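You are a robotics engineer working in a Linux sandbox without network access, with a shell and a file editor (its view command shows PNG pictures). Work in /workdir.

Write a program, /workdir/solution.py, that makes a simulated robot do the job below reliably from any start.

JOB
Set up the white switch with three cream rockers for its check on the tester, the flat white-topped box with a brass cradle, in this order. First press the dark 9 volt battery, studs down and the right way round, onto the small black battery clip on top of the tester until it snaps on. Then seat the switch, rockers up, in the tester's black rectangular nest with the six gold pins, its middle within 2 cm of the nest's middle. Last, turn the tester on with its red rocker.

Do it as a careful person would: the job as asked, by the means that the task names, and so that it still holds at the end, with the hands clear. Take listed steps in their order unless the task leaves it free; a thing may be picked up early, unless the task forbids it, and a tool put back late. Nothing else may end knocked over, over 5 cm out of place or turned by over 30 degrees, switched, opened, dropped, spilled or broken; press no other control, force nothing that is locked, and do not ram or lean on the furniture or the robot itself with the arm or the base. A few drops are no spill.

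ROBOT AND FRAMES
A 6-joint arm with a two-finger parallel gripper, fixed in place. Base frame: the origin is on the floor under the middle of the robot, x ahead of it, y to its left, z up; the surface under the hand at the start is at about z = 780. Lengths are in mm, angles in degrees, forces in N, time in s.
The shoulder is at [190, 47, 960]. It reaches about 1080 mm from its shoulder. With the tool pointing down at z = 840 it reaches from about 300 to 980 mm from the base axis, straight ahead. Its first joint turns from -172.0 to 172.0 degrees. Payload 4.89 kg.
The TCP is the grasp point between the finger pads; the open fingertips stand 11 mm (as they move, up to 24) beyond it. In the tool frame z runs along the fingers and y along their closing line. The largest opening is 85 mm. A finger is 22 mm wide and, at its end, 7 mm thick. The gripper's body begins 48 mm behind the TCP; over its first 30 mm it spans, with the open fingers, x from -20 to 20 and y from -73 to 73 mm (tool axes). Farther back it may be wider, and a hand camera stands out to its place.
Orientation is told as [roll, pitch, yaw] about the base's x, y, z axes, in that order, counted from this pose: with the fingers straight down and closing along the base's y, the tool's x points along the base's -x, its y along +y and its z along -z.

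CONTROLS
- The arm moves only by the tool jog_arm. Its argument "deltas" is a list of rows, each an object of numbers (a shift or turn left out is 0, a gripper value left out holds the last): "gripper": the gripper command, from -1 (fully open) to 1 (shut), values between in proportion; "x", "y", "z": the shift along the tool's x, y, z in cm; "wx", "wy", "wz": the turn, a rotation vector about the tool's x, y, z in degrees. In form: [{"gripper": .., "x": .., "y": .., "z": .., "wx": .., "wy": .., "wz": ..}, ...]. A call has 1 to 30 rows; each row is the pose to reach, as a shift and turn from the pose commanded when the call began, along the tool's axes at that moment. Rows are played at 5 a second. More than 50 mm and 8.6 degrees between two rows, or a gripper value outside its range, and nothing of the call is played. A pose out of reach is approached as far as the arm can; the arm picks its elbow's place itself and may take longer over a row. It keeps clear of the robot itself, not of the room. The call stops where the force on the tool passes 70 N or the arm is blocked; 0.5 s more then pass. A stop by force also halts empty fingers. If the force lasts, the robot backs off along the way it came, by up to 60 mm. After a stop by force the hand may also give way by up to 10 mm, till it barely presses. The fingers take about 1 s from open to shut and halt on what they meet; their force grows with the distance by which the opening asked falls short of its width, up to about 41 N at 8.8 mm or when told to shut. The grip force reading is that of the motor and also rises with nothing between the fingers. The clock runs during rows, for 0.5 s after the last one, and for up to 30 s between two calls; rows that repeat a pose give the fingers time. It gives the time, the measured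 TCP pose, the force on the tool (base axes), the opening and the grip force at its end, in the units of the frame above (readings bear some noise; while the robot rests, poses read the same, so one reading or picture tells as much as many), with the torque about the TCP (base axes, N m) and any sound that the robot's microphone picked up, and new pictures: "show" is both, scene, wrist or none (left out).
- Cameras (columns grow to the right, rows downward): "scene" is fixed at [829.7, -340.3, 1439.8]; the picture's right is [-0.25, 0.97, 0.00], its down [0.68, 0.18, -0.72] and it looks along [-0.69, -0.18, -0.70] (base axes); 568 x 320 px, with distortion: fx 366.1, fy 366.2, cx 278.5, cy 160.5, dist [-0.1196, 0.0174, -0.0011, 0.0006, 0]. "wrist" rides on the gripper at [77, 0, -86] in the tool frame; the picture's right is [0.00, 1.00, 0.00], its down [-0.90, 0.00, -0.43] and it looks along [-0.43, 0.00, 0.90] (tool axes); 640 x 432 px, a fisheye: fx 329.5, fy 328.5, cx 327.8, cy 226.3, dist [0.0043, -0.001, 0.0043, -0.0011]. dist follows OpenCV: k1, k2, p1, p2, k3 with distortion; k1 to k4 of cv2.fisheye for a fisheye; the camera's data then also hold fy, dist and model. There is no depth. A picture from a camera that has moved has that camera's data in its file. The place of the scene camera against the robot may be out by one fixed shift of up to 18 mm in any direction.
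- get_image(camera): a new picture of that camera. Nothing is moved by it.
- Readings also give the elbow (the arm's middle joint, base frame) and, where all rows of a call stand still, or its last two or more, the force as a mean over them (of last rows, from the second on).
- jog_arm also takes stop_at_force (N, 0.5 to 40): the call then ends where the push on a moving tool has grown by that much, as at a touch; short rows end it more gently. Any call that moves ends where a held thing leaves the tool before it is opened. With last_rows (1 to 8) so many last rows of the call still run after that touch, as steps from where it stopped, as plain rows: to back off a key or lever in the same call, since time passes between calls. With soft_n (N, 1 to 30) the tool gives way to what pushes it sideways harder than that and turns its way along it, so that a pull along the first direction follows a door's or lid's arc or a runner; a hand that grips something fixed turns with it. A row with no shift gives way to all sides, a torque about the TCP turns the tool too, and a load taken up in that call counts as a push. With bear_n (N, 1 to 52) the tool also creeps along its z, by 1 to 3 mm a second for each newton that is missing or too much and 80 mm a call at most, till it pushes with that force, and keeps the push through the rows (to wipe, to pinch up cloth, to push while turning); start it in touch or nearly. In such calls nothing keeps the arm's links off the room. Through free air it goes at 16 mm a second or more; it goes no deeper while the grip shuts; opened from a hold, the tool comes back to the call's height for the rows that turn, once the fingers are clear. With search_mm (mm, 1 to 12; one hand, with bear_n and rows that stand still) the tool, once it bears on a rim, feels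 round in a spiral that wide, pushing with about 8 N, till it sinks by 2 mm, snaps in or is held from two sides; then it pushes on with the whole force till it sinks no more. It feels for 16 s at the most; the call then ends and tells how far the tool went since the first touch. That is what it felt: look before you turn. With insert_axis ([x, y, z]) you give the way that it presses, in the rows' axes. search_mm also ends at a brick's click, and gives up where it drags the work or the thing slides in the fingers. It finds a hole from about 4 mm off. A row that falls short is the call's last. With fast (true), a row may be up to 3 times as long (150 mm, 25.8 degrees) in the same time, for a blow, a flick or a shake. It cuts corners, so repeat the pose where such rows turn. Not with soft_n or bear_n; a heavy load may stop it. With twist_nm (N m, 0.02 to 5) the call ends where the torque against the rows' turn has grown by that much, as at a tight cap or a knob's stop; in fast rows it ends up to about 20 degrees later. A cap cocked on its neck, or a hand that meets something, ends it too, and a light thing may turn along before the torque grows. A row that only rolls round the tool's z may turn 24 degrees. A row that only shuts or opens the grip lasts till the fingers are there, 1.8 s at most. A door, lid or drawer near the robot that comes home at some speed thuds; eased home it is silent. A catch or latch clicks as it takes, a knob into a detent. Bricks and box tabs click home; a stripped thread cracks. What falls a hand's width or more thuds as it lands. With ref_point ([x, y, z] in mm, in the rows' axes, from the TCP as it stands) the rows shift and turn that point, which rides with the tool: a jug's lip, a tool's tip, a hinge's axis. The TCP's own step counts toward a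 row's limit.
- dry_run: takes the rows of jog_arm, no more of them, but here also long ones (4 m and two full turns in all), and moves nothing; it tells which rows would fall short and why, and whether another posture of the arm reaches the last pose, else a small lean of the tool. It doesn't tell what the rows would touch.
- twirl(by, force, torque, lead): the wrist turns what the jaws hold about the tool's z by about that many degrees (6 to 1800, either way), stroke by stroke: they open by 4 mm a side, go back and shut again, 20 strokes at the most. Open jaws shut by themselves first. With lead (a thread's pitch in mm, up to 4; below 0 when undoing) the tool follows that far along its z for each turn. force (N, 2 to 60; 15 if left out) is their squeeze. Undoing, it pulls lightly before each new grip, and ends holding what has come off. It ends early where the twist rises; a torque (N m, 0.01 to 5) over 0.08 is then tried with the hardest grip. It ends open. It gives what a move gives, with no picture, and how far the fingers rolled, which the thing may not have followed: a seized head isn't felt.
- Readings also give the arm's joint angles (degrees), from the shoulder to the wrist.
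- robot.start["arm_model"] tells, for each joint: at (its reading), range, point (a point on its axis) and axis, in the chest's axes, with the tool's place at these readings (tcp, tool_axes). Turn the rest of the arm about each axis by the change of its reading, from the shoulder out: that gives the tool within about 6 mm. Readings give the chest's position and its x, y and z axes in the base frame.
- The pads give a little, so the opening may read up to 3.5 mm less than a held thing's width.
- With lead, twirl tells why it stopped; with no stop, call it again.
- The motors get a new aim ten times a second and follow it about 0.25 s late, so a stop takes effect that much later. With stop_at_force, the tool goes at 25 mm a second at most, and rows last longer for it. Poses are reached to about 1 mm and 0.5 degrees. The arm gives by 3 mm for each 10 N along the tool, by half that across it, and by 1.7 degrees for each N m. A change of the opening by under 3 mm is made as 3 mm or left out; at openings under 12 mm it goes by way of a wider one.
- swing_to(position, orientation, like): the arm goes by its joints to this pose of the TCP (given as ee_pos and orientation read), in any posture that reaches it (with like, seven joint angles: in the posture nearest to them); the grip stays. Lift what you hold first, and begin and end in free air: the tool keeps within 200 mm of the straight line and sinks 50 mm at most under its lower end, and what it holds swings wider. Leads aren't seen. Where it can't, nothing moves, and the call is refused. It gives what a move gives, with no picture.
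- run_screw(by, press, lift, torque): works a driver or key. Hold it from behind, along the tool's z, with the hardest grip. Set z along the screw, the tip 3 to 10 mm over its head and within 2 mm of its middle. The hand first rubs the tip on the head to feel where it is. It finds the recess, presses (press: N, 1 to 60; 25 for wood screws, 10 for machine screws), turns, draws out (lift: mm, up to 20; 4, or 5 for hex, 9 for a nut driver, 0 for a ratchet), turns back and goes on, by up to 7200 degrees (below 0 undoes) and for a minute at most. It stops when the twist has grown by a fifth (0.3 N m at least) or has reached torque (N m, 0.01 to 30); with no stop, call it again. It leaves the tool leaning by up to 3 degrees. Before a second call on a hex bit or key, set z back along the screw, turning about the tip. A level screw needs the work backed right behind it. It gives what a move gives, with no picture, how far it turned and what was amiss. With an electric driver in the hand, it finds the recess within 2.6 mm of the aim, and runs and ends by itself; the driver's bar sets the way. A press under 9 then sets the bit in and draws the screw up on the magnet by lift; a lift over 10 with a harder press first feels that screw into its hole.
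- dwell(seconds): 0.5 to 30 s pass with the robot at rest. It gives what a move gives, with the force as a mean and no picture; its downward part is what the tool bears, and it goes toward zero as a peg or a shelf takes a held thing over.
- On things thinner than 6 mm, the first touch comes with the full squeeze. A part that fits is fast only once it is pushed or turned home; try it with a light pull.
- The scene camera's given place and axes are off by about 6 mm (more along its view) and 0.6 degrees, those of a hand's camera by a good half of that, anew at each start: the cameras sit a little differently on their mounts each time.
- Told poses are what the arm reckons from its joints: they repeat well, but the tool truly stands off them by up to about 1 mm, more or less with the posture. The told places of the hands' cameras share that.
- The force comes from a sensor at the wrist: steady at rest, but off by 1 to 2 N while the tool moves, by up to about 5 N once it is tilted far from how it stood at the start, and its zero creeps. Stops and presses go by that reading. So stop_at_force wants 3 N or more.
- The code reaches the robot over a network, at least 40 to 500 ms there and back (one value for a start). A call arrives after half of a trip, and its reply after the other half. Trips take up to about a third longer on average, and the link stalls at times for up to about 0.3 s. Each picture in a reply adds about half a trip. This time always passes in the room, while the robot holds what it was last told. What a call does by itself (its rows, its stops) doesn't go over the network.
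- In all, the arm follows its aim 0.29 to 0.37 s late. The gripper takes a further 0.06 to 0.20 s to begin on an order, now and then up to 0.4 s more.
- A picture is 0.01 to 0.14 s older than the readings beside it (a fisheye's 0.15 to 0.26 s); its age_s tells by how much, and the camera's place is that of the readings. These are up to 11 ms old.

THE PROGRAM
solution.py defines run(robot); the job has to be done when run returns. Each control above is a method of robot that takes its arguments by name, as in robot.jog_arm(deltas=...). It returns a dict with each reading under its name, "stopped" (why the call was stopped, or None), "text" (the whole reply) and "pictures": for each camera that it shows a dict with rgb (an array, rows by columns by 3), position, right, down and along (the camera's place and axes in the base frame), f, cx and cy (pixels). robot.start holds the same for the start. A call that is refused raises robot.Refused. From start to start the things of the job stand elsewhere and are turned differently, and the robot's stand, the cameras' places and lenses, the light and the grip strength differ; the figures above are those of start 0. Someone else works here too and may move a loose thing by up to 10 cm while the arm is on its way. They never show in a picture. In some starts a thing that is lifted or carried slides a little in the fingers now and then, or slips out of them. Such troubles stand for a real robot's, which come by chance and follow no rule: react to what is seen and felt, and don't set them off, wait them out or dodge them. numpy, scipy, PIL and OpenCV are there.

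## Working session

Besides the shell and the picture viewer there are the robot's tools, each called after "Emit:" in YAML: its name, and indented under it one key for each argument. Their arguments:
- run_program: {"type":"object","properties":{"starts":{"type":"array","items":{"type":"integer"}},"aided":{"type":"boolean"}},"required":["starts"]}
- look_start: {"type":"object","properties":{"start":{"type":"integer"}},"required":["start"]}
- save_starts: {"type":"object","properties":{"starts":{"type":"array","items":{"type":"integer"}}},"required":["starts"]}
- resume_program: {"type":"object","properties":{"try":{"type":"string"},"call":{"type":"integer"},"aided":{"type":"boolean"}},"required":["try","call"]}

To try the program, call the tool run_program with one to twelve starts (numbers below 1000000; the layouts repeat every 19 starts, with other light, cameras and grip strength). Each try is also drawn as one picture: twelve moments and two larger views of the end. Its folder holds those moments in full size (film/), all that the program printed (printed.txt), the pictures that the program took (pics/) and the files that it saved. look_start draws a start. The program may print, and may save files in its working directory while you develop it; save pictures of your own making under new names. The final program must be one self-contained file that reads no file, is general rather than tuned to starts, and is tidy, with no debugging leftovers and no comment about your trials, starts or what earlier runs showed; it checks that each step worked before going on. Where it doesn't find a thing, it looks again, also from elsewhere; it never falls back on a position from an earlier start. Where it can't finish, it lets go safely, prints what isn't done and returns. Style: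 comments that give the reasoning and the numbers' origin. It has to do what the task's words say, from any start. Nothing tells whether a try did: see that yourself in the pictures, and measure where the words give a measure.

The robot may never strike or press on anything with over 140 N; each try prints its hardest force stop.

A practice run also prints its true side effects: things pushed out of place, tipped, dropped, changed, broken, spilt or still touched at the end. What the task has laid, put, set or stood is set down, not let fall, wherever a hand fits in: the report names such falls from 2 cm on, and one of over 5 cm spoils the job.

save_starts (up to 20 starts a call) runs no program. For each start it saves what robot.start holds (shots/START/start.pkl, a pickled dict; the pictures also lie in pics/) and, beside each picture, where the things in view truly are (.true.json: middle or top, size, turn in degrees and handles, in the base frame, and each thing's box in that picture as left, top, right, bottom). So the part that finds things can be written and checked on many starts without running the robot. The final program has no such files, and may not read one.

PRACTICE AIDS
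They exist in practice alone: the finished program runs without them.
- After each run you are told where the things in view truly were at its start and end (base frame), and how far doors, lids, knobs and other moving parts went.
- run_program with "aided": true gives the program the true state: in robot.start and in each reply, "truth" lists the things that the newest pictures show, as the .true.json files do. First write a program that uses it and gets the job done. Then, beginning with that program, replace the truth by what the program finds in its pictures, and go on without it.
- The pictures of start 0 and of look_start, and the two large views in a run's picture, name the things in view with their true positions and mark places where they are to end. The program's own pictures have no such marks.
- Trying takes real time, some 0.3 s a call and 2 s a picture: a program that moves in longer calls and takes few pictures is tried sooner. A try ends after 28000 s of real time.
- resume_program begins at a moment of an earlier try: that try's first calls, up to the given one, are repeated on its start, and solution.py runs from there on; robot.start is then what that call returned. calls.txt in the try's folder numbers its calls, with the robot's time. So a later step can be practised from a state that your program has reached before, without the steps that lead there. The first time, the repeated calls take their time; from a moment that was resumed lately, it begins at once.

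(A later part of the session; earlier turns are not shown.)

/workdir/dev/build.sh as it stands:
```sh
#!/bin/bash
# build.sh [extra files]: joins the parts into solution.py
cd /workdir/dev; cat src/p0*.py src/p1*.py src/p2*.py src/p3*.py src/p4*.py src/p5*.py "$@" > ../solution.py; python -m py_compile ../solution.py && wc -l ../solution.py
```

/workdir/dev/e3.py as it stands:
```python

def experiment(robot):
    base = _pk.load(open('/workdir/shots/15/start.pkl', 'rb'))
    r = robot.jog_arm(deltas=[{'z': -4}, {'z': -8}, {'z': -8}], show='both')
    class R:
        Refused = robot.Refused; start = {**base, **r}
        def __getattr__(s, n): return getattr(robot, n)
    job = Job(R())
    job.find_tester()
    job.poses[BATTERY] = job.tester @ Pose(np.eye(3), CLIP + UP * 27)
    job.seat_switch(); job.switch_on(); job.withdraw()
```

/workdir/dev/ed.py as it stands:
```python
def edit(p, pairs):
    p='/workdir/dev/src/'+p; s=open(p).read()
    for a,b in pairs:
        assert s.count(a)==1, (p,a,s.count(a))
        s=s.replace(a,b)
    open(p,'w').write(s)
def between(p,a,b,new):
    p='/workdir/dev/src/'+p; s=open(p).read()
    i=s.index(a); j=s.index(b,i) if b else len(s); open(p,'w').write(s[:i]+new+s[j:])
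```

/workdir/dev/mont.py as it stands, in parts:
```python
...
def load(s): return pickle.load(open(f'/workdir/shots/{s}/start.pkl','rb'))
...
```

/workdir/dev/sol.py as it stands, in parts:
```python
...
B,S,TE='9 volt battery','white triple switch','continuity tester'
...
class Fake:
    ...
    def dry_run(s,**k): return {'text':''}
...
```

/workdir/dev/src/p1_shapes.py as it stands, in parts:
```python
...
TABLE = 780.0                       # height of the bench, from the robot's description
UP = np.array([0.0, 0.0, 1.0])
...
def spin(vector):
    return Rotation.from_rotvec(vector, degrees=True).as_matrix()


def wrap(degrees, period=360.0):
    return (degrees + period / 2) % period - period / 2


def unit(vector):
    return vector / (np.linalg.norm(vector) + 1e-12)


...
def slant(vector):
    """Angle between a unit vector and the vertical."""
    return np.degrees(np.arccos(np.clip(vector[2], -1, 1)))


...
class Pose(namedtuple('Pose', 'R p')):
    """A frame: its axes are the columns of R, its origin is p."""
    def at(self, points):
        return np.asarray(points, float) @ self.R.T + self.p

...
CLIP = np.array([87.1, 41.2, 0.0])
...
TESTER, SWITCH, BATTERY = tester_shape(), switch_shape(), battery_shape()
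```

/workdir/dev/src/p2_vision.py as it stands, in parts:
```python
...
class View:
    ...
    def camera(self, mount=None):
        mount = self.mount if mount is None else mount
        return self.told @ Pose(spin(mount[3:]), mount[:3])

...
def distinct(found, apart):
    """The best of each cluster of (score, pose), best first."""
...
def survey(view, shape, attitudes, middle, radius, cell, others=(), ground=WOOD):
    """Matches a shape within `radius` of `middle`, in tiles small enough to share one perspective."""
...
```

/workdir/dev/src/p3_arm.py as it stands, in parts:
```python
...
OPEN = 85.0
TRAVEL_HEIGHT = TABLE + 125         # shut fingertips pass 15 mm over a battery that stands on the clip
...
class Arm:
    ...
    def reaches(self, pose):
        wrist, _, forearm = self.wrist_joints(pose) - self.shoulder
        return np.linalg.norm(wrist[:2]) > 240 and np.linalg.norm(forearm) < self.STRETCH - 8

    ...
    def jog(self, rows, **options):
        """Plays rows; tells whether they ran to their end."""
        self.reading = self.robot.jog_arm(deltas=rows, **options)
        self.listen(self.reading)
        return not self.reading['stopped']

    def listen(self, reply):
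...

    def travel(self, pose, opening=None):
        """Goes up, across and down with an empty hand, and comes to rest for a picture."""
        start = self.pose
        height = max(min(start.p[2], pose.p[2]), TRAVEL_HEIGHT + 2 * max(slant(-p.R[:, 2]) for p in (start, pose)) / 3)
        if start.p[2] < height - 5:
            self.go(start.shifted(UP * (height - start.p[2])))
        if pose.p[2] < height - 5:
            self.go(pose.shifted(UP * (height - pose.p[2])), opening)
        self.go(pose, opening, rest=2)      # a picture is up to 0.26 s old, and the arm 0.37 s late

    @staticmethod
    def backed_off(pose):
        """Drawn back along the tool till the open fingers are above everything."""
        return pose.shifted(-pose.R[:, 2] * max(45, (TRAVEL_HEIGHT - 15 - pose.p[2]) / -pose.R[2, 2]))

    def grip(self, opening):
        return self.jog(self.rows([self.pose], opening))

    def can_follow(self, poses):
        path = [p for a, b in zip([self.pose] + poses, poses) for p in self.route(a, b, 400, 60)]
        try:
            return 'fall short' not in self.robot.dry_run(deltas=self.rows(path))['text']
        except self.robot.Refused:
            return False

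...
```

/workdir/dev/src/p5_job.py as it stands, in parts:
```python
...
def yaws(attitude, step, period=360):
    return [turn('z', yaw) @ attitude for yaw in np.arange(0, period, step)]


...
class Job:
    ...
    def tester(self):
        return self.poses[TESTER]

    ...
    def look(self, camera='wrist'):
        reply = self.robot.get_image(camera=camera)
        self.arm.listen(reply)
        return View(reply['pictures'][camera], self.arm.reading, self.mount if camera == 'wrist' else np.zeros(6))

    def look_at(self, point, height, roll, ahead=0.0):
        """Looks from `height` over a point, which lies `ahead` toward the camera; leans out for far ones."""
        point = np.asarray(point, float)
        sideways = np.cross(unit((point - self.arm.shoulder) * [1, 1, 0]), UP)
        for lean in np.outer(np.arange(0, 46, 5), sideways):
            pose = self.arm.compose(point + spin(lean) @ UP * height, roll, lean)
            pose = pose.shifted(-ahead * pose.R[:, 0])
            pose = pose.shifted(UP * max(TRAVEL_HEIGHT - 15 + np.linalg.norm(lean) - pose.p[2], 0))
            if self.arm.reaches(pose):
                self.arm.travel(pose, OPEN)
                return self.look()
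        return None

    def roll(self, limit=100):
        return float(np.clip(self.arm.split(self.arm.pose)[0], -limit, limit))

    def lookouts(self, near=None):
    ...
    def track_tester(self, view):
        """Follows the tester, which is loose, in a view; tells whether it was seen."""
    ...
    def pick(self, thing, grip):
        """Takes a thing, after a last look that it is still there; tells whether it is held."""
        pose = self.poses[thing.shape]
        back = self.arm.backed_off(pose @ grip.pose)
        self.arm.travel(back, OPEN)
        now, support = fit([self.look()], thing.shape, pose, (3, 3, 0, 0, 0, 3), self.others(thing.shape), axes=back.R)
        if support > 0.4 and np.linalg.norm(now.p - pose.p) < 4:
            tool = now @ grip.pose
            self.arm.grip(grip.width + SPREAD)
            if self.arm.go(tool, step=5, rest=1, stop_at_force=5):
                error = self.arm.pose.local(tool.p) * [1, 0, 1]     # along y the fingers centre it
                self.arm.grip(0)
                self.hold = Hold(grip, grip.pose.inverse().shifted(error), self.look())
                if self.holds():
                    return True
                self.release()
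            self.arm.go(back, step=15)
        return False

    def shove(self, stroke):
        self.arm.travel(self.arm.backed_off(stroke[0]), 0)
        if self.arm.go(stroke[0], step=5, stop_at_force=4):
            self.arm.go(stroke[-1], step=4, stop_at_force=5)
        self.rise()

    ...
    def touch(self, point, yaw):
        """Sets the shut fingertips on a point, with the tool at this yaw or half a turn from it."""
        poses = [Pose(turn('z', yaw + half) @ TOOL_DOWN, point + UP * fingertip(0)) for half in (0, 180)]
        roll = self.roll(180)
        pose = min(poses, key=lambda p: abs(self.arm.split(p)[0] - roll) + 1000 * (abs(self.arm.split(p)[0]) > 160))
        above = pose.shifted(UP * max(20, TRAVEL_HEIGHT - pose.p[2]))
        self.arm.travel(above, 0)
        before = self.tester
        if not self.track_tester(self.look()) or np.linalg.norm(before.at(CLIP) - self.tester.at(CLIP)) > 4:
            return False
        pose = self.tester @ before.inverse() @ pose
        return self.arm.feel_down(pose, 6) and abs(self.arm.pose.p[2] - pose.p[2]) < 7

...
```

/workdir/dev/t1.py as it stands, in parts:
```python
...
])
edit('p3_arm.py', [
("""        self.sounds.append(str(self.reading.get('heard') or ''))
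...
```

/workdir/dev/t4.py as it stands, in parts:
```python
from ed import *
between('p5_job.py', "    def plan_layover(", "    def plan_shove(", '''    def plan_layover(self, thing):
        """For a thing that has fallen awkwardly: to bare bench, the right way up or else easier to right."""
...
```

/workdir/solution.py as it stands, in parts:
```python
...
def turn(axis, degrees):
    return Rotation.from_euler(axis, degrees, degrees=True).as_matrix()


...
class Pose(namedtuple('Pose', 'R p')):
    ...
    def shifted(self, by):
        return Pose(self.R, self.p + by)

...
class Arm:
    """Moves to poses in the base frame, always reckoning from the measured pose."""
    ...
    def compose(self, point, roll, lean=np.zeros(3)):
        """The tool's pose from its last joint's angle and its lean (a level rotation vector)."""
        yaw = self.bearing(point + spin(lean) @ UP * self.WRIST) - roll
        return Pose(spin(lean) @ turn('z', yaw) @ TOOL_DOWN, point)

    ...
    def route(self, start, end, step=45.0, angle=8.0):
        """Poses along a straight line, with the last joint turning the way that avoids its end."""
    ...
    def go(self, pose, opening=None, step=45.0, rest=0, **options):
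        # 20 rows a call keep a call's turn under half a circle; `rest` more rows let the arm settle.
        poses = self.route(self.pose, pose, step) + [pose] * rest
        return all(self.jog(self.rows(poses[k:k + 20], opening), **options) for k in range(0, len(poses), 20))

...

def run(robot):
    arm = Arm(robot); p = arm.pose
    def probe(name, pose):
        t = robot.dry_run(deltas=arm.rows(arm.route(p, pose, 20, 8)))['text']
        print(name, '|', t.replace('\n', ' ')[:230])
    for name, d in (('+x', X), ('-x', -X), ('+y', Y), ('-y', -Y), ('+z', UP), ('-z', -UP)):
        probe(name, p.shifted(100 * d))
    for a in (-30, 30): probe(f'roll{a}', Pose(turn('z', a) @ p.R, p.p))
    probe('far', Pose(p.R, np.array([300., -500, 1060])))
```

Emit:
run_program:
  starts: [30]
  aided: true

```text
start 30: the program ran to its end; ended at 2 s after 9 calls; force stops 0; side effects: none; picture: runs/026_start30/film.png
truly, at the start (base frame, mm): continuity tester middle [334.0, -516.0, 810.0], turned -103.0 degrees; white triple switch middle [425.0, -887.0, 792.0], turned 177.0 degrees; tester nest top [357.0, -450.0, 816.0], turned -103.0 degrees; tester power switch middle [268.0, -587.0, 819.0], turned to -7.0 degrees (shut -7.0, open 7.0); pliers handle middle [-125.0, -753.0, 789.0], turned to 0.0 degrees (shut 0.0, open 30.0); light blue cable middle [-159.0, -826.0, 788.0]; orange combination pliers middle [-95.0, -763.0, 789.0], turned -69.0 degrees; white cable middle [-200.0, -854.0, 792.0]; short red wire middle [-67.0, -695.0, 782.0], turned 154.0 degrees; dark blue cable middle [-210.0, -902.0, 783.0]; dark red cable middle [-239.0, -913.0, 788.0]; royal blue cable middle [-273.0, -952.0, 802.0]; black wire coil middle [-274.0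, -954.0, 801.0]; royal blue wire coil middle [-260.0, -962.0, 804.0]; short red wire middle [-65.0, -920.0, 782.0], turned 177.0 degrees; white cable middle [-221.0, -979.0, 782.0]
truly, at the end (base frame, mm): continuity tester middle [334.0, -516.0, 810.0], turned -103.0 degrees; white triple switch middle [425.0, -887.0, 792.0], turned 177.0 degrees; tester nest top [357.0, -450.0, 816.0], turned -103.0 degrees; tester power switch middle [268.0, -587.0, 819.0], turned to -7.0 degrees (shut -7.0, open 7.0); pliers handle middle [-125.0, -753.0, 789.0], turned to 0.0 degrees (shut 0.0, open 30.0); light blue cable middle [-159.0, -826.0, 788.0]; orange combination pliers middle [-95.0, -763.0, 789.0], turned -69.0 degrees; white cable middle [-200.0, -854.0, 792.0]; short red wire middle [-67.0, -695.0, 782.0], turned 154.0 degrees; dark blue cable middle [-210.0, -902.0, 783.0]; dark red cable middle [-239.0, -913.0, 788.0]; royal blue cable middle [-273.0, -952.0, 802.0]; black wire coil middle [-274.0, -954.0, 801.0]; royal blue wire coil middle [-260.0, -962.0, 804.0]; short red wire middle [-65.0, -920.0, 782.0], turned 177.0 degrees; white cable middle [-221.0, -979.0, 782.0]
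truly, parts that move: tester power switch turns from -7 (shut) to 7 (open) degrees: -7 at the start, -7 to -7 on the way, -7 at the end; pliers handle turns from 0 (shut) to 30 (open) degrees: 0 at the start, 0 to 0 on the way, 0 at the end
+x | every row is in reach
-x | every row is in reach
+y | would fall short: row 1, 2, 3, 4, 5 (row 1: the arm would meet the robot's body; short by 19.0 mm and 0.0 degrees; no clear posture reaches the last pose from here; it does with the tool turned by [21.0, 21.0, 0.0] degrees about t
-y | would fall short: row 5 (row 5: joint 3 at its end (1 is at the shoulder); short by 9.0 mm and 0.0 degrees; no clear posture reaches the last pose from here; it does with the tool turned by [-30.0, 0.0, 0.0] degrees about the base
+z | every row is in reach
-z | every row is in reach
roll-30 | every row is in reach
roll30 | every row is in reach
far | would fall short: row 1, 2, 3, 4, 5, 6, 7, 8, 9, 10, 11, 12, 13, 14, 15, 16, 17, 18, 19, 20, 21, 22, 23, 24, 25, 26, 27, 28 (row 1: the arm would meet the robot's body; short by 16.0 mm and 0.0 degrees; another posture of the arm
```

View /workdir/shots/30/pics/000_wrist.png

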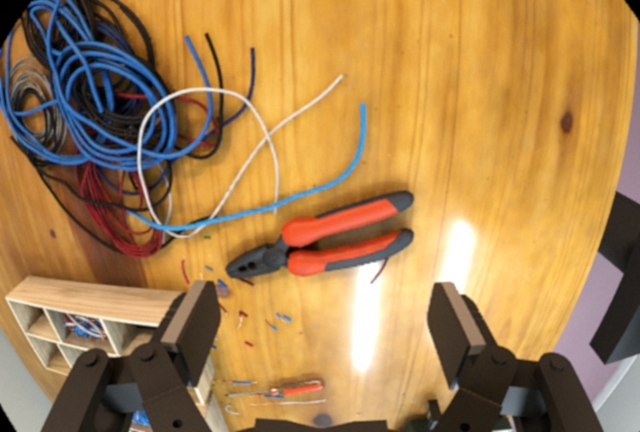

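```bash
cd /workdir/dev && for r in 018_start16 021_start21; do grep -B2 -A2 SHORT ../runs/$r/dbg.txt | cut -c1-170; echo; done; cat ../runs/026_start30/printed.txt | tail -1
```

```text
 76.5      judge [0.5, 0.34, 0.41] None
 81.9      judge [0.29, 0.21, 0.29, 0.22, 0.21] None
 86.2       jog {} [-50.1, -654.0, 905.1] F [-0.6, 0.1, 0.2] w 85.3   SHORT
 87.4       jog {} [-50.5, -654.3, 905.3] F [-0.6, -0.1, -0.2] w 85.3   SHORT
 87.4      judge [0.44, 0.47, 0.16, 0.28, 0.47, 0.33] None
 87.4   inspect battery [ -40.6 -661.   804.7] None -> None v10 [5.2s]
 96.5       jog {} [-49.8, -657.8, 918.9] F [-0.3, 0.1, 0.8] w 85.3   SHORT
 97.7       jog {} [-49.8, -657.9, 918.8] F [-0.6, 0.1, 0.5] w 85.3   SHORT
 97.7      judge [0.44, 0.3, 0.13, 0.22, 0.16] None
102.0      judge [0.56, 0.41, 0.59, 0.52] None

166.0   plan switch -> Plan(w58.0 tcp[  0.  -26.    2.6] a[ 0.  0. -1.] goal<[ 537.3 -491.2  839.5] y-24.7 t0.0> h894)  
178.3   pick switch grip58.0 -> True w57.6 f28.6 
184.7      jog {} [750.3, -592.4, 893.5] F [0.6, 0.4, 0.4] w 57.6   SHORT
185.6      jog {} [756.2, -588.9, 886.4] F [-0.9, -0.4, 0.1] w 57.6   SHORT
187.6      jog {} [627.3, -525.4, 880.2] F [1.0, 0.1, -0.3] w 57.6 HEARD pop  
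187.6   INJECT knock

far | would fall short: row 1, 2, 3, 4, 5, 6, 7, 8, 9, 10, 11, 12, 13, 14, 15, 16, 17, 18, 19, 20, 21, 22, 23, 24, 25, 26, 27, 28 (row 1: the arm would meet the robot's body; short by 16.0 mm and 0.0 degrees; another posture of the arm 
```

Emit:
save_starts:
  starts: [100,101,102,103,104,105,106,107,108,109,110,111,112,113,114,115,116,117,118,119]

```text
shots/100: start.pkl, pics/000_scene.true.json, pics/000_wrist.true.json
shots/101: start.pkl, pics/000_scene.true.json, pics/000_wrist.true.json
shots/102: start.pkl, pics/000_scene.true.json, pics/000_wrist.true.json
shots/103: start.pkl, pics/000_scene.true.json, pics/000_wrist.true.json
shots/104: start.pkl, pics/000_scene.true.json, pics/000_wrist.true.json
shots/105: start.pkl, pics/000_scene.true.json, pics/000_wrist.true.json
shots/106: start.pkl, pics/000_scene.true.json, pics/000_wrist.true.json
shots/107: start.pkl, pics/000_scene.true.json, pics/000_wrist.true.json
shots/108: start.pkl, pics/000_scene.true.json, pics/000_wrist.true.json
shots/109: start.pkl, pics/000_scene.true.json, pics/000_wrist.true.json
shots/110: start.pkl, pics/000_scene.true.json, pics/000_wrist.true.json
shots/111: start.pkl, pics/000_scene.true.json, pics/000_wrist.true.json
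shots/112: start.pkl, pics/000_scene.true.json, pics/000_wrist.true.json
shots/113: start.pkl, pics/000_scene.true.json, pics/000_wrist.true.json
shots/114: start.pkl, pics/000_scene.true.json, pics/000_wrist.true.json
shots/115: start.pkl, pics/000_scene.true.json, pics/000_wrist.true.json
shots/116: start.pkl, pics/000_scene.true.json, pics/000_wrist.true.json
shots/117: start.pkl, pics/000_scene.true.json, pics/000_wrist.true.json
shots/118: start.pkl, pics/000_scene.true.json, pics/000_wrist.true.json
shots/119: start.pkl, pics/000_scene.true.json, pics/000_wrist.true.json
```

```bash
cd /workdir/dev && python -c "
from sol import *
for n in range(100,120):
    s=pickle.load(open(f'/workdir/shots/{n}/start.pkl','rb')); print(n,n%19,s['ee_pos'],s['joint angles'][:2],s['pictures']['scene']['position'])
"
cat > e6.py <<'EOF'


def experiment(robot):
    arm = Arm(robot); out = open('map.txt', 'w')
    arm.go(arm.pose.shifted(150 * X)); arm.go(arm.compose(np.array([330., -500, 1050]), 0))
    print(arm.pose.p, file=out)
    for z, roll in ((820, 0), (905, 0), (905, 100), (905, -100), (1060, 0)):
        print('z', z, 'roll', roll, 'radius 400..900 step 50', file=out)
        for b in list(range(-130, -84, 5)) + [-60, -30, 0, 30]:
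            line = ''
            for r in range(400, 901, 50):
                pose = arm.compose(np.r_[(arm.shoulder + turn('z', b) @ X * r)[:2], z], roll)
                rows = arm.rows(arm.route(arm.pose, pose, 100, 30))
                t = robot.dry_run(deltas=rows)['text']
                line += '.' if 'fall short' not in t else ('B' if 'body' in t else 'r') if re.search(r'\b%d \(' % len(rows), t) else 'p'
            print('%5d' % b, line, file=out, flush=True)
EOF
./build.sh e6.py; sed -i 's/^def run(robot):/def run_(robot):/; s/^def experiment/def run/' ../solution.py
```

```text
100 5 [465.6, -383.5, 1098.5] [-57.3, 7.0] [ 721.8 -728.8 1552.4]
101 6 [65.4, -513.7, 1096.8] [-104.5, 0.9] [ 998.9 -277.5 1442.6]
102 7 [309.1, -408.0, 1038.2] [-74.9, -2.6] [ 940.8 -380.9 1499.1]
103 8 [424.4, -205.0, 1112.8] [-47.9, -13.0] [ 865.1 -678.5 1473.2]
104 9 [223.7, -523.0, 1070.7] [-86.8, 6.1] [ 858.7   29.4 1329.4]
105 10 [206.9, -386.1, 1100.8] [-88.1, -13.6] [  601.8 -1088.7  1379.3]
106 11 [332.4, -498.1, 1124.4] [-75.0, 8.1] [-257.1 -711.3 1567.3]
107 12 [415.0, -354.7, 1042.1] [-60.5, 0.6] [-423.4 -566.9 1339.4]
108 13 [498.5, -221.8, 1093.9] [-42.6, -2.2] [1330.8 -590.6 1549.8]
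109 14 [555.7, -270.6, 1101.3] [-42.3, 7.9] [  625.1 -1017.2  1585.2]
110 15 [166.2, -535.2, 1117.7] [-93.0, 5.1] [ 455.8  121.4 1397.7]
111 16 [125.4, -415.3, 1039.0] [-99.7, -11.0] [ 750.7 -225.  1601.2]
112 17 [481.6, -366.4, 1080.4] [-54.9, 7.4] [ 722.8 -965.2 1514.1]
113 18 [502.9, -321.3, 1041.5] [-50.2, 6.9] [  -5.4 -862.3 1506.4]
114 0 [145.5, -517.8, 1115.9] [-95.4, 2.2] [ 619.6 -976.9 1435.4]
115 1 [258.3, -366.4, 1018.1] [-80.3, -10.7] [ 544.9 -991.1 1580.5]
116 2 [374.2, -294.9, 1057.2] [-61.3, -10.1] [ 852.4 -895.  1599. ]
117 3 [513.5, -353.2, 1090.5] [-51.4, 9.4] [ 863.  -940.9 1330.7]
118 4 [141.3, -533.7, 1034.5] [-95.7, 6.2] [ 495.3   39.  1482.6]
119 5 [-190.4, -752.3, 1057.9] [-118.1, 43.1] [ 670.8 -461.7 1585.2]
1476 ../solution.py
```

Emit:
run_program:
  starts: [30,0]
  aided: true

```text
start 30: the program ran to its end; ended at 200 s after 772 calls; force stops 0; side effects: none; picture: runs/028_start30/film.png
truly, at the start (base frame, mm): continuity tester middle [334.0, -516.0, 810.0], turned -103.0 degrees; white triple switch middle [425.0, -887.0, 792.0], turned 177.0 degrees; tester nest top [357.0, -450.0, 816.0], turned -103.0 degrees; tester power switch middle [268.0, -587.0, 819.0], turned to -7.0 degrees (shut -7.0, open 7.0); pliers handle middle [-125.0, -753.0, 789.0], turned to 0.0 degrees (shut 0.0, open 30.0); light blue cable middle [-159.0, -826.0, 788.0]; orange combination pliers middle [-95.0, -763.0, 789.0], turned -69.0 degrees; white cable middle [-200.0, -854.0, 792.0]; short red wire middle [-67.0, -695.0, 782.0], turned 154.0 degrees; dark blue cable middle [-210.0, -902.0, 783.0]; dark red cable middle [-239.0, -913.0, 788.0]; royal blue cable middle [-273.0, -952.0, 802.0]; black wire coil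 middle [-274.0, -954.0, 801.0]; royal blue wire coil middle [-260.0, -962.0, 804.0]; short red wire middle [-65.0, -920.0, 782.0], turned 177.0 degrees; white cable middle [-221.0, -979.0, 782.0]
truly, at the end (base frame, mm): continuity tester middle [334.0, -516.0, 810.0], turned -103.0 degrees; white triple switch middle [425.0, -887.0, 792.0], turned 177.0 degrees; tester nest top [357.0, -450.0, 816.0], turned -103.0 degrees; tester power switch middle [268.0, -587.0, 819.0], turned to -7.0 degrees (shut -7.0, open 7.0); 9 volt battery middle [200.0, -580.0, 803.0], turned 180.0 degrees; single-stripped white lead middle [187.0, -815.0, 782.0], turned 102.0 degrees; cream surface socket middle [508.0, -799.0, 800.0], turned -174.0 degrees; clear-handled screwdriver middle [145.0, -834.0, 788.0], turned -73.0 degrees
truly, parts that move: tester power switch turns from -7 (shut) to 7 (open) degrees: -7 at the start, -7 to -7 on the way, -7 at the end; pliers handle turns from 0 (shut) to 30 (open) degrees: 0 at the start, 0 to 0 on the way, 0 at the end

start 0: the program ran to its end; ended at 63 s after 772 calls; force stops 0; side effects: none; picture: runs/028_start0/film.png
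truly, at the start (base frame, mm): continuity tester middle [385.0, -480.0, 810.0], turned -140.0 degrees; white triple switch middle [322.0, -699.0, 792.0], turned 177.0 degrees; tester nest top [443.0, -440.0, 816.0], turned -140.0 degrees; tester power switch middle [290.0, -498.0, 819.0], turned to -7.0 degrees (shut -7.0, open 7.0); 9 volt battery middle [200.0, -530.0, 803.0], turned 180.0 degrees; white switch third rocker middle [323.0, -680.0, 804.0], turned to 7.0 degrees (shut -7.0, open 7.0); white switch second rocker middle [322.0, -699.0, 804.0], turned to 7.0 degrees (shut -7.0, open 7.0); white switch first rocker middle [321.0, -718.0, 804.0], turned to -7.0 degrees (shut -7.0, open 7.0)
truly, at the end (base frame, mm): continuity tester middle [385.0, -480.0, 810.0], turned -140.0 degrees; white triple switch middle [322.0, -699.0, 792.0], turned 177.0 degrees; tester nest top [443.0, -440.0, 816.0], turned -140.0 degrees; tester power switch middle [290.0, -498.0, 819.0], turned to -7.0 degrees (shut -7.0, open 7.0); 9 volt battery middle [200.0, -530.0, 803.0], turned 180.0 degrees; white switch third rocker middle [323.0, -680.0, 804.0], turned to 7.0 degrees (shut -7.0, open 7.0); white switch second rocker middle [322.0, -699.0, 804.0], turned to 7.0 degrees (shut -7.0, open 7.0); white switch first rocker middle [321.0, -718.0, 804.0], turned to -7.0 degrees (shut -7.0, open 7.0); single-stripped white lead middle [187.0, -765.0, 782.0], turned 102.0 degrees; cream surface socket middle [508.0, -749.0, 800.0], turned -174.0 degrees; clear-handled screwdriver middle [145.0, -784.0, 788.0], turned -73.0 degrees; single-stripped blue lead middle [170.0, -812.0, 782.0], turned 89.0 degrees
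truly, parts that move: tester power switch turns from -7 (shut) to 7 (open) degrees: -7 at the start, -7 to -7 on the way, -7 at the end; white switch third rocker turns from -7 (shut) to 7 (open) degrees: 7 at the start, 7 to 7 on the way, 7 at the end; white switch second rocker turns from -7 (shut) to 7 (open) degrees: 7 at the start, 7 to 7 on the way, 7 at the end; white switch first rocker turns from -7 (shut) to 7 (open) degrees: -7 at the start, -7 to -7 on the way, -7 at the end
```

```bash
cd /workdir/runs && paste $(ls -d 0*_start30 | tail -1)/map.txt $(ls -d 0*_start0 | tail -1)/map.txt
```

```text
[ 329.7 -499.5 1051.3]	[ 330.  -500.6 1050.5]
z 820 roll 0 radius 400..900 step 50	z 820 roll 0 radius 400..900 step 50
 -130 BBBBBBBBBBB	 -130 BBBBBBBBBBB
 -125 BBBBBBBBBBB	 -125 BBBBBBBBBBB
 -120 BBBBBBBBBBB	 -120 BBBBBBBBBBB
 -115 BBBBBBBBBB.	 -115 BBBBBBBBBB.
 -110 BBBBBBBB...	 -110 BBBBBBBB...
 -105 BBBBBBB....	 -105 BBBBBBB....
 -100 BBBBB......	 -100 BBBBB......
  -95 B.BB.......	  -95 B.BB.......
  -90 B..........	  -90 B..........
  -85 ...........	  -85 ...........
  -60 ...........	  -60 ...........
  -30 ...........	  -30 ...........
    0 ...........	    0 ...........
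   30 ...........	   30 ...........
z 905 roll 0 radius 400..900 step 50	z 905 roll 0 radius 400..900 step 50
 -130 BBBBBBBBBBB	 -130 BBBBBBBBBBB
 -125 BBBBBBBBBBB	 -125 BBBBBBBBBBB
 -120 BBBBBBBBBBB	 -120 BBBBBBBBBBB
 -115 BBBBBBBBBBB	 -115 BBBBBBBBBBB
 -110 BBBBBBBBB..	 -110 BBBBBBBBB..
 -105 BBBBBBB....	 -105 BBBBBBBB...
 -100 BBBBBB.....	 -100 BBBBBB.....
  -95 B..........	  -95 B..........
  -90 B..........	  -90 B..........
  -85 ...........	  -85 ...........
  -60 ...........	  -60 ...........
  -30 ...........	  -30 ...........
    0 ...........	    0 ...........
   30 ...........	   30 ...........
z 905 roll 100 radius 400..900 step 50	z 905 roll 100 radius 400..900 step 50
 -130 BBBBBBBBBBB	 -130 BBBBBBBBBBB
 -125 BBBBBBBBBBB	 -125 BBBBBBBBBBB
 -120 BBBBBBBBBBB	 -120 BBBBBBBBBBB
 -115 BBBBBBBBBBB	 -115 BBBBBBBBBBB
 -110 BBBBBBBBB..	 -110 BBBBBBBBB..
 -105 BBBBBBB....	 -105 BBBBBBBB...
 -100 BBBBBB.....	 -100 BBBBBB.....
  -95 B..........	  -95 B..........
  -90 B..........	  -90 B..........
  -85 ...........	  -85 ...........
  -60 ...........	  -60 ...........
  -30 ...........	  -30 ...........
    0 ...........	    0 ...........
   30 ...........	   30 ...........
z 905 roll -100 radius 400..900 step 50	z 905 roll -100 radius 400..900 step 50
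 -130 BBBBBBBBBBB	 -130 BBBBBBBBBBB
 -125 BBBBBBBBBBB	 -125 BBBBBBBBBBB
 -120 BBBBBBBBBBB	 -120 BBBBBBBBBBB
 -115 BBBBBBBBBBB	 -115 BBBBBBBBBBB
 -110 BBBBBBBBB..	 -110 BBBBBBBBB..
 -105 BBBBBBB....	 -105 BBBBBBBB...
 -100 BBBBBB.....	 -100 BBBBBB.....
  -95 B..........	  -95 B..........
  -90 B..........	  -90 B..........
  -85 ...........	  -85 ...........
  -60 ...........	  -60 ...........
  -30 ...........	  -30 ...........
    0 ...........	    0 ...........
   30 rrrrrrrrrrr	   30 rrrrrrrrrrr
z 1060 roll 0 radius 400..900 step 50	z 1060 roll 0 radius 400..900 step 50
 -130 BBBBBBBBBBB	 -130 BBBBBBBBBBB
 -125 BBBBBBBBBBB	 -125 BBBBBBBBBBB
 -120 BBBBBBBBBBB	 -120 BBBBBBBBBBB
 -115 BBBBBBBBBBB	 -115 BBBBBBBBBBB
 -110 BBBBBBBBB.r	 -110 BBBBBBBBB.r
 -105 BBBBBBBB..r	 -105 BBBBBBBB..r
 -100 BBB.BBB...r	 -100 BBB.BBB...r
  -95 BB........r	  -95 BB........r
  -90 B.........r	  -90 B.........r
  -85 ..........r	  -85 ..........r
  -60 ..........r	  -60 ..........r
  -30 ..........r	  -30 ..........r
    0 ..........r	    0 ..........r
   30 ..........r	   30 ..........r
```

```bash
cd /workdir/dev && cat > t6.py <<'EOF'
from ed import *
edit('p3_arm.py', [
("""        return not self.reading['stopped']
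""", """        return not self.reading['stopped'] and 'out of reach' not in self.reading['text']
"""),
])
between('p3_arm.py', "    def travel(", "    @staticmethod\n    def backed_off", '''    def forward(self, point):
        """The axis about which the first joint brings a point toward the robot's front."""
        return UP * -np.sign(point[1] - self.shoulder[1])

    def travel(self, pose, opening):
        """Goes up, across and down with an empty hand, and comes to rest for a picture. Tells whether it could."""
        start = self.pose
        height = max(min(start.p[2], pose.p[2]), TRAVEL_HEIGHT + 2 * max(slant(-p.R[:, 2]) for p in (start, pose)) / 3)
        up, over = ([p.shifted(UP * (height - p.p[2]))] if p.p[2] < height - 5 else [] for p in (start, pose))
        # Turned far back, the arm meets the robot's body as it folds. The way out is to swing forward first.
        swing = spin(15 * self.forward(start.p))
        swung = Pose(swing, self.shoulder - swing @ self.shoulder) @ (up or [start])[0]
        for across in (over, [swung] + over):
            if (self.can_follow(up + across + [pose])
                    and all(self.go(p) for p in up) and all(self.go(p, opening) for p in across)
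                    and self.go(pose, opening, rest=2)):        # a picture is up to 0.26 s old, the arm 0.37 s late
                return True
        return False

''')
between('p5_job.py', "    def look_at(", "    def roll(", '''    def look_at(self, point, height, roll, ahead=0.0):
        """Looks from `height` over a point, which lies `ahead` toward the camera. Gives None where it can't."""
        point = np.asarray(point, float)
        outward = unit((point - self.arm.shoulder) * [1, 1, 0])
        # For a far point the wrist is kept nearer in; for one far back, nearer the front.
        leans = [angle * np.cross(UP, way) for angle in range(5, 46, 5)
                 for way in (-outward, np.cross(self.arm.forward(point), outward))]
        for lean in [np.zeros(3)] + leans:
            pose = self.arm.compose(point + spin(lean) @ UP * height, roll, lean)
            pose = pose.shifted(-ahead * pose.R[:, 0])
            pose = pose.shifted(UP * max(TRAVEL_HEIGHT - 15 + np.linalg.norm(lean) - pose.p[2], 0))
            if self.arm.reaches(pose) and self.arm.travel(pose, OPEN):
                return self.look()
        return None

''')
edit('p5_job.py', [
("""        self.arm.travel(back, OPEN)
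        now, support""", """        if not self.arm.travel(back, OPEN):
            return False
        now, support"""),
("""        self.arm.travel(self.arm.backed_off(stroke[0]), 0)
        if self.arm.go(stroke[0], step=5, stop_at_force=4):
""", """        if self.arm.travel(self.arm.backed_off(stroke[0]), 0) and self.arm.go(stroke[0], step=5, stop_at_force=4):
"""),
("""        above = pose.shifted(UP * max(20, TRAVEL_HEIGHT - pose.p[2]))
        self.arm.travel(above, 0)
        before = self.tester
        if not self.track_tester(self.look()) or np.linalg.norm(before.at(CLIP) - self.tester.at(CLIP)) > 4:
            return False
""", """        above, before = pose.shifted(UP * max(20, TRAVEL_HEIGHT - pose.p[2])), self.tester
        if not (self.arm.travel(above, 0) and self.track_tester(self.look())
                and np.linalg.norm(before.at(CLIP) - self.tester.at(CLIP)) < 4):
            return False
"""),
])
EOF
python t6.py; grep -n "travel(" src/p*.py
```

```text
src/p3_arm.py:115:    def travel(self, pose, opening):
src/p5_job.py:67:            if self.arm.reaches(pose) and self.arm.travel(pose, OPEN):
src/p5_job.py:389:        if not self.arm.travel(back, OPEN):
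src/p5_job.py:406:        if self.arm.travel(self.arm.backed_off(stroke[0]), 0) and self.arm.go(stroke[0], step=5, stop_at_force=4):
src/p5_job.py:510:        if not (self.arm.travel(above, 0) and self.track_tester(self.look())
```

Emit:
save_starts:
  starts: [120,121,122,123,124,125,126,127,128,129,130,131,132,133,134,135,136,137,138,139]

```text
shots/120: start.pkl, pics/000_scene.true.json, pics/000_wrist.true.json
shots/121: start.pkl, pics/000_scene.true.json, pics/000_wrist.true.json
shots/122: start.pkl, pics/000_scene.true.json, pics/000_wrist.true.json
shots/123: start.pkl, pics/000_scene.true.json, pics/000_wrist.true.json
shots/124: start.pkl, pics/000_scene.true.json, pics/000_wrist.true.json
shots/125: start.pkl, pics/000_scene.true.json, pics/000_wrist.true.json
shots/126: start.pkl, pics/000_scene.true.json, pics/000_wrist.true.json
shots/127: start.pkl, pics/000_scene.true.json, pics/000_wrist.true.json
shots/128: start.pkl, pics/000_scene.true.json, pics/000_wrist.true.json
shots/129: start.pkl, pics/000_scene.true.json, pics/000_wrist.true.json
shots/130: start.pkl, pics/000_scene.true.json, pics/000_wrist.true.json
shots/131: start.pkl, pics/000_scene.true.json, pics/000_wrist.true.json
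shots/132: start.pkl, pics/000_scene.true.json, pics/000_wrist.true.json
shots/133: start.pkl, pics/000_scene.true.json, pics/000_wrist.true.json
shots/134: start.pkl, pics/000_scene.true.json, pics/000_wrist.true.json
shots/135: start.pkl, pics/000_scene.true.json, pics/000_wrist.true.json
shots/136: start.pkl, pics/000_scene.true.json, pics/000_wrist.true.json
shots/137: start.pkl, pics/000_scene.true.json, pics/000_wrist.true.json
shots/138: start.pkl, pics/000_scene.true.json, pics/000_wrist.true.json
shots/139: start.pkl, pics/000_scene.true.json, pics/000_wrist.true.json
```

Emit:
save_starts:
  starts: [140,141,142,143,144,145,146,147,148,149,150,151,152,153,154,155,156,157,158,159]

```text
shots/140: start.pkl, pics/000_scene.true.json, pics/000_wrist.true.json
shots/141: start.pkl, pics/000_scene.true.json, pics/000_wrist.true.json
shots/142: start.pkl, pics/000_scene.true.json, pics/000_wrist.true.json
shots/143: start.pkl, pics/000_scene.true.json, pics/000_wrist.true.json
shots/144: start.pkl, pics/000_scene.true.json, pics/000_wrist.true.json
shots/145: start.pkl, pics/000_scene.true.json, pics/000_wrist.true.json
shots/146: start.pkl, pics/000_scene.true.json, pics/000_wrist.true.json
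shots/147: start.pkl, pics/000_scene.true.json, pics/000_wrist.true.json
shots/148: start.pkl, pics/000_scene.true.json, pics/000_wrist.true.json
shots/149: start.pkl, pics/000_scene.true.json, pics/000_wrist.true.json
shots/150: start.pkl, pics/000_scene.true.json, pics/000_wrist.true.json
shots/151: start.pkl, pics/000_scene.true.json, pics/000_wrist.true.json
shots/152: start.pkl, pics/000_scene.true.json, pics/000_wrist.true.json
shots/153: start.pkl, pics/000_scene.true.json, pics/000_wrist.true.json
shots/154: start.pkl, pics/000_scene.true.json, pics/000_wrist.true.json
shots/155: start.pkl, pics/000_scene.true.json, pics/000_wrist.true.json
shots/156: start.pkl, pics/000_scene.true.json, pics/000_wrist.true.json
shots/157: start.pkl, pics/000_scene.true.json, pics/000_wrist.true.json
shots/158: start.pkl, pics/000_scene.true.json, pics/000_wrist.true.json
shots/159: start.pkl, pics/000_scene.true.json, pics/000_wrist.true.json
```

Emit:
save_starts:
  starts: [160,161,162,163,164,165,166,167,168,169,170,171,172,173,174,175,176,177,178,179]

```text
shots/160: start.pkl, pics/000_scene.true.json, pics/000_wrist.true.json
shots/161: start.pkl, pics/000_scene.true.json, pics/000_wrist.true.json
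shots/162: start.pkl, pics/000_scene.true.json, pics/000_wrist.true.json
shots/163: start.pkl, pics/000_scene.true.json, pics/000_wrist.true.json
shots/164: start.pkl, pics/000_scene.true.json, pics/000_wrist.true.json
shots/165: start.pkl, pics/000_scene.true.json, pics/000_wrist.true.json
shots/166: start.pkl, pics/000_scene.true.json, pics/000_wrist.true.json
shots/167: start.pkl, pics/000_scene.true.json, pics/000_wrist.true.json
shots/168: start.pkl, pics/000_scene.true.json, pics/000_wrist.true.json
shots/169: start.pkl, pics/000_scene.true.json, pics/000_wrist.true.json
shots/170: start.pkl, pics/000_scene.true.json, pics/000_wrist.true.json
shots/171: start.pkl, pics/000_scene.true.json, pics/000_wrist.true.json
shots/172: start.pkl, pics/000_scene.true.json, pics/000_wrist.true.json
shots/173: start.pkl, pics/000_scene.true.json, pics/000_wrist.true.json
shots/174: start.pkl, pics/000_scene.true.json, pics/000_wrist.true.json
shots/175: start.pkl, pics/000_scene.true.json, pics/000_wrist.true.json
shots/176: start.pkl, pics/000_scene.true.json, pics/000_wrist.true.json
shots/177: start.pkl, pics/000_scene.true.json, pics/000_wrist.true.json
shots/178: start.pkl, pics/000_scene.true.json, pics/000_wrist.true.json
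shots/179: start.pkl, pics/000_scene.true.json, pics/000_wrist.true.json
```

```bash
cd /workdir/dev && sed -n '/def forward/,/def backed_off/p' src/p3_arm.py | head -30; cat > z3.py <<'EOF'
from sol import *
import json,os
# offline: start poses, and whether the scene picture gives the three things
ns=[int(a) for a in sys.argv[1:]]
for n in ns:
    F=Fake(n); s=F.start; j=Job(F)
    T={}
    for cam in ('scene','wrist'):
        d=json.load(open(f'/workdir/shots/{n}/pics/000_{cam}.true.json'))
        for t in (d if isinstance(d,list) else d.get('things',d)): T.setdefault(t['name'],t)
    middle=np.r_[j.arm.shoulder[:2],TABLE+36]
    found=distinct(survey(j.wide_views[0],TESTER,yaws(np.eye(3),10),middle,950,5.0),150)[:2]
    c=np.array(T[TE]['centre']) if TE in T else None
    line=f"{n} L{n%19} j1={s['joint angles'][0]} z={s['ee_pos'][2]} ori={np.abs(s['orientation']).max()} "
    line+=' '.join('(%.2f d%.0f y%.0f)'%(sc,np.linalg.norm((p.p-c)[:2]),wrap(p.yaw-T[TE]['yaw'])) for sc,p in found) if c is not None else 'tester not in view'
    print(line,flush=True)
EOF
python -c "
import json; d=json.load(open('/workdir/shots/120/pics/000_scene.true.json')); print(str(d)[:500])"
```

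```text
    def forward(self, point):
        """The axis about which the first joint brings a point toward the robot's front."""
        return UP * -np.sign(point[1] - self.shoulder[1])

    def travel(self, pose, opening):
        """Goes up, across and down with an empty hand, and comes to rest for a picture. Tells whether it could."""
        start = self.pose
        height = max(min(start.p[2], pose.p[2]), TRAVEL_HEIGHT + 2 * max(slant(-p.R[:, 2]) for p in (start, pose)) / 3)
        up, over = ([p.shifted(UP * (height - p.p[2]))] if p.p[2] < height - 5 else [] for p in (start, pose))
        # Turned far back, the arm meets the robot's body as it folds. The way out is to swing forward first.
        swing = spin(15 * self.forward(start.p))
        swung = Pose(swing, self.shoulder - swing @ self.shoulder) @ (up or [start])[0]
        for across in (over, [swung] + over):
            if (self.can_follow(up + across + [pose])
                    and all(self.go(p) for p in up) and all(self.go(p, opening) for p in across)
                    and self.go(pose, opening, rest=2)):        # a picture is up to 0.26 s old, the arm 0.37 s late
                return True
        return False

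    @staticmethod
    def backed_off(pose):
{'time_s': 0.0, 'things': [{'name': 'continuity tester', 'centre': [588.0, -456.0, 810.0], 'size': [220.0, 140.0, 60.0], 'yaw': 124.0, 'tilt': 0, 'foot_top_z': [780.0, 840.0], 'box': [304, 203, 378, 307]}, {'name': 'white triple switch', 'centre': [295.0, -721.0, 792.0], 'size': [58.0, 100.0, 25.0], 'yaw': 177.0, 'tilt': 0, 'foot_top_z': [780.0, 805.0], 'box': [138, 227, 186, 265]}, {'name': 'tester nest', 'top': [621.0, -518.0, 816.0], 'size': [61.0, 103.0], 'yaw': 124.0}, {'name': 'tester powe
```

```bash
cd /workdir/dev && (OMP_NUM_THREADS=1 timeout 560 python z3.py $(seq 100 139) > z3a.txt 2>&1 & OMP_NUM_THREADS=1 timeout 560 python z3.py $(seq 140 179) > z3b.txt 2>&1; wait); cat z3a.txt z3b.txt
```

```text
100 L5 j1=-57.3 z=1098.5 ori=0.1 (0.81 d13 y-1) (0.24 d573 y159)
101 L6 j1=-104.5 z=1096.8 ori=0.1 (0.74 d5 y-4) (0.31 d916 y6)
102 L7 j1=-74.9 z=1038.2 ori=0.0 (0.80 d15 y1) (0.31 d848 y111)
103 L8 j1=-47.9 z=1112.8 ori=0.1 (0.86 d18 y-2) (0.26 d1256 y-82)
104 L9 j1=-86.8 z=1070.7 ori=0.0 (0.80 d11 y3) (0.25 d746 y-7)
105 L10 j1=-88.1 z=1100.8 ori=0.0 (0.80 d13 y0) (0.23 d431 y-70)
106 L11 j1=-75.0 z=1124.4 ori=0.0 (0.63 d10 y3) (0.26 d494 y-77)
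107 L12 j1=-60.5 z=1042.1 ori=0.1 (0.71 d6 y-1) (0.29 d443 y-51)
108 L13 j1=-42.6 z=1093.9 ori=0.1 (0.71 d12 y-4) (0.29 d901 y-44)
109 L14 j1=-42.3 z=1101.3 ori=0.1 (0.75 d13 y3) (0.20 d742 y53)
110 L15 j1=-93.0 z=1117.7 ori=0.0 (0.70 d14 y-4) (0.30 d940 y-84)
111 L16 j1=-99.7 z=1039.0 ori=0.1 (0.72 d23 y3) (0.32 d887 y-137)
112 L17 j1=-54.9 z=1080.4 ori=0.0 (0.81 d8 y0) (0.22 d540 y-70)
113 L18 j1=-50.2 z=1041.5 ori=0.1 (0.66 d6 y4) (0.24 d598 y-136)
114 L0 j1=-95.4 z=1115.9 ori=0.1 (0.81 d20 y0) (0.19 d261 y-40)
115 L1 j1=-80.3 z=1018.1 ori=0.1 (0.73 d13 y4) (0.26 d407 y-76)
116 L2 j1=-61.3 z=1057.2 ori=0.1 (0.63 d15 y4) (0.27 d675 y-66)
117 L3 j1=-51.4 z=1090.5 ori=0.1 (0.80 d10 y-4) (0.24 d728 y106)
118 L4 j1=-95.7 z=1034.5 ori=0.1 (0.75 d15 y4) (0.32 d885 y-126)
119 L5 j1=-118.1 z=1057.9 ori=0.0 (0.80 d20 y-1) (0.24 d1146 y159)
120 L6 j1=-33.2 z=1032.7 ori=0.0 (0.68 d8 y-4) (0.23 d1323 y146)
121 L7 j1=-76.0 z=1038.0 ori=0.1 (0.84 d22 y1) (0.23 d686 y111)
122 L8 j1=-70.0 z=1028.3 ori=0.1 (0.68 d12 y-2) (0.28 d424 y-82)
123 L9 j1=-82.5 z=1090.9 ori=0.1 (0.79 d22 y3) (0.25 d541 y-97)
124 L10 j1=-92.8 z=1047.2 ori=0.0 (0.86 d31 y0) (0.27 d722 y-20)
125 L11 j1=-69.4 z=1017.2 ori=0.0 (0.69 d17 y3) (0.24 d539 y-7)
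126 L12 j1=-56.9 z=1043.6 ori=0.0 (0.76 d16 y-1) (0.20 d425 y39)
127 L13 j1=-92.1 z=1089.6 ori=0.1 (0.67 d4 y-4) (0.21 d416 y-164)
128 L14 j1=-21.2 z=1081.8 ori=0.0 (0.75 d20 y3) (0.26 d379 y153)
129 L15 j1=-33.8 z=1096.1 ori=0.1 (0.61 d12 y-4) (0.22 d454 y46)
130 L16 j1=-27.8 z=1102.0 ori=0.0 (0.65 d9 y3) (0.23 d878 y163)
131 L17 j1=-55.8 z=1075.8 ori=0.1 (0.72 d13 y0) (0.22 d418 y140)
132 L18 j1=-101.2 z=1043.5 ori=0.0 (0.71 d22 y4) (0.27 d763 y14)
133 L0 j1=-87.9 z=1114.1 ori=0.0 (0.88 d7 y0) (0.26 d944 y30)
134 L1 j1=-76.0 z=1083.4 ori=0.1 (0.75 d27 y4) (0.23 d447 y-176)
135 L2 j1=-54.3 z=1054.5 ori=0.0 (0.66 d11 y-6) (0.21 d372 y44)
136 L3 j1=-37.6 z=1058.7 ori=0.0 (0.73 d13 y-4) (0.26 d752 y136)
137 L4 j1=-44.2 z=1118.0 ori=0.1 (0.71 d11 y4) (0.32 d863 y-166)
138 L5 j1=-95.5 z=1035.6 ori=0.0 (0.81 d18 y-1) (0.23 d420 y69)
139 L6 j1=-86.4 z=1084.1 ori=0.0 (0.60 d12 y-4) (0.19 d859 y16)
140 L7 j1=-72.7 z=1070.1 ori=0.1 (0.79 d4 y1) (0.30 d852 y-99)
141 L8 j1=-97.8 z=1115.5 ori=0.0 (0.76 d6 y-2) (0.25 d1201 y-82)
142 L9 j1=-57.5 z=1069.5 ori=0.1 (0.73 d12 y3) (0.22 d403 y-87)
143 L10 j1=-73.1 z=1109.7 ori=0.1 (0.77 d43 y0) (0.20 d426 y-70)
144 L11 j1=-93.1 z=1055.3 ori=0.0 (0.64 d18 y3) (0.27 d565 y123)
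145 L12 j1=-113.7 z=996.4 ori=0.1 (0.82 d25 y-1) (0.32 d771 y-71)
146 L13 j1=-71.6 z=1122.0 ori=0.1 (0.67 d6 y-4) (0.25 d1203 y-64)
147 L14 j1=-26.3 z=1120.4 ori=0.0 (0.84 d8 y3) (0.28 d935 y63)
148 L15 j1=-90.8 z=1119.3 ori=0.0 (0.67 d16 y-4) (0.19 d672 y76)
149 L16 j1=-52.2 z=1097.4 ori=0.1 (0.68 d15 y3) (0.24 d743 y43)
150 L17 j1=-40.8 z=1089.4 ori=0.1 (0.72 d24 y0) (0.27 d415 y130)
151 L18 j1=-112.7 z=1092.2 ori=0.1 (0.68 d9 y4) (0.30 d832 y104)
152 L0 j1=-76.5 z=1107.3 ori=0.0 (0.90 d15 y0) (0.25 d501 y70)
153 L1 j1=-27.8 z=1023.3 ori=0.2 (0.71 d5 y-6) (0.30 d781 y-146)
154 L2 j1=-60.2 z=1056.4 ori=0.1 (0.73 d17 y4) (0.30 d907 y134)
155 L3 j1=-54.6 z=1039.1 ori=0.0 (0.75 d16 y-4) (0.22 d560 y-174)
156 L4 j1=-100.8 z=1090.2 ori=0.1 (0.73 d7 y4) (0.32 d812 y64)
157 L5 j1=-71.6 z=1042.4 ori=0.1 (0.75 d6 y-1) (0.25 d400 y69)
158 L6 j1=-108.6 z=1105.5 ori=0.0 (0.70 d23 y-4) (0.26 d783 y146)
159 L7 j1=-69.4 z=1082.6 ori=0.1 (0.80 d28 y1) (0.27 d900 y1)
160 L8 j1=-103.9 z=1109.0 ori=0.0 (0.84 d1 y-2) (0.27 d750 y98)
161 L9 j1=-63.8 z=1035.7 ori=0.0 (0.73 d36 y3) (0.25 d399 y-87)
162 L10 j1=-112.6 z=995.9 ori=0.1 (0.76 d18 y0) (0.30 d940 y-80)
163 L11 j1=-121.1 z=1125.8 ori=0.0 (0.81 d24 y3) (0.25 d678 y13)
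164 L12 j1=-46.2 z=1111.6 ori=0.1 (0.71 d16 y-1) (0.27 d427 y-51)
165 L13 j1=-70.6 z=1093.5 ori=0.0 (0.58 d5 y-4) (0.22 d581 y-154)
166 L14 j1=-29.2 z=1102.0 ori=0.2 (0.66 d14 y3) (0.26 d379 y163)
167 L15 j1=-28.1 z=1043.4 ori=0.0 (0.71 d5 y-4) (0.26 d836 y156)
168 L16 j1=-52.5 z=1043.3 ori=0.1 (0.73 d4 y3) (0.19 d702 y143)
169 L17 j1=-80.9 z=1066.8 ori=0.1 (0.85 d12 y0) (0.28 d875 y100)
170 L18 j1=-77.5 z=1025.3 ori=0.0 (0.62 d10 y4) (0.22 d1167 y114)
171 L0 j1=-87.8 z=1101.4 ori=0.1 (0.74 d16 y0) (0.25 d484 y-130)
172 L1 j1=-74.8 z=1032.6 ori=0.0 (0.72 d25 y4) (0.21 d626 y-46)
173 L2 j1=-92.0 z=1023.3 ori=0.1 (0.64 d8 y4) (0.20 d783 y-96)
174 L3 j1=-81.8 z=1124.6 ori=0.1 (0.76 d12 y-4) (0.22 d534 y-34)
175 L4 j1=-30.9 z=1059.6 ori=0.2 (0.70 d10 y4) (0.19 d246 y14)
176 L5 j1=-44.9 z=1112.0 ori=0.1 (0.78 d18 y-1) (0.23 d1145 y159)
177 L6 j1=-55.2 z=1037.6 ori=0.1 (0.75 d14 y-4) (0.32 d951 y6)
178 L7 j1=-79.7 z=1029.1 ori=0.0 (0.82 d6 y1) (0.18 d558 y151)
179 L8 j1=-49.3 z=1076.8 ori=0.2 (0.75 d11 y-2) (0.19 d982 y-92)
```

```bash
cd /workdir/dev && ./build.sh src/debug.py
```

```text
1561 ../solution.py
```

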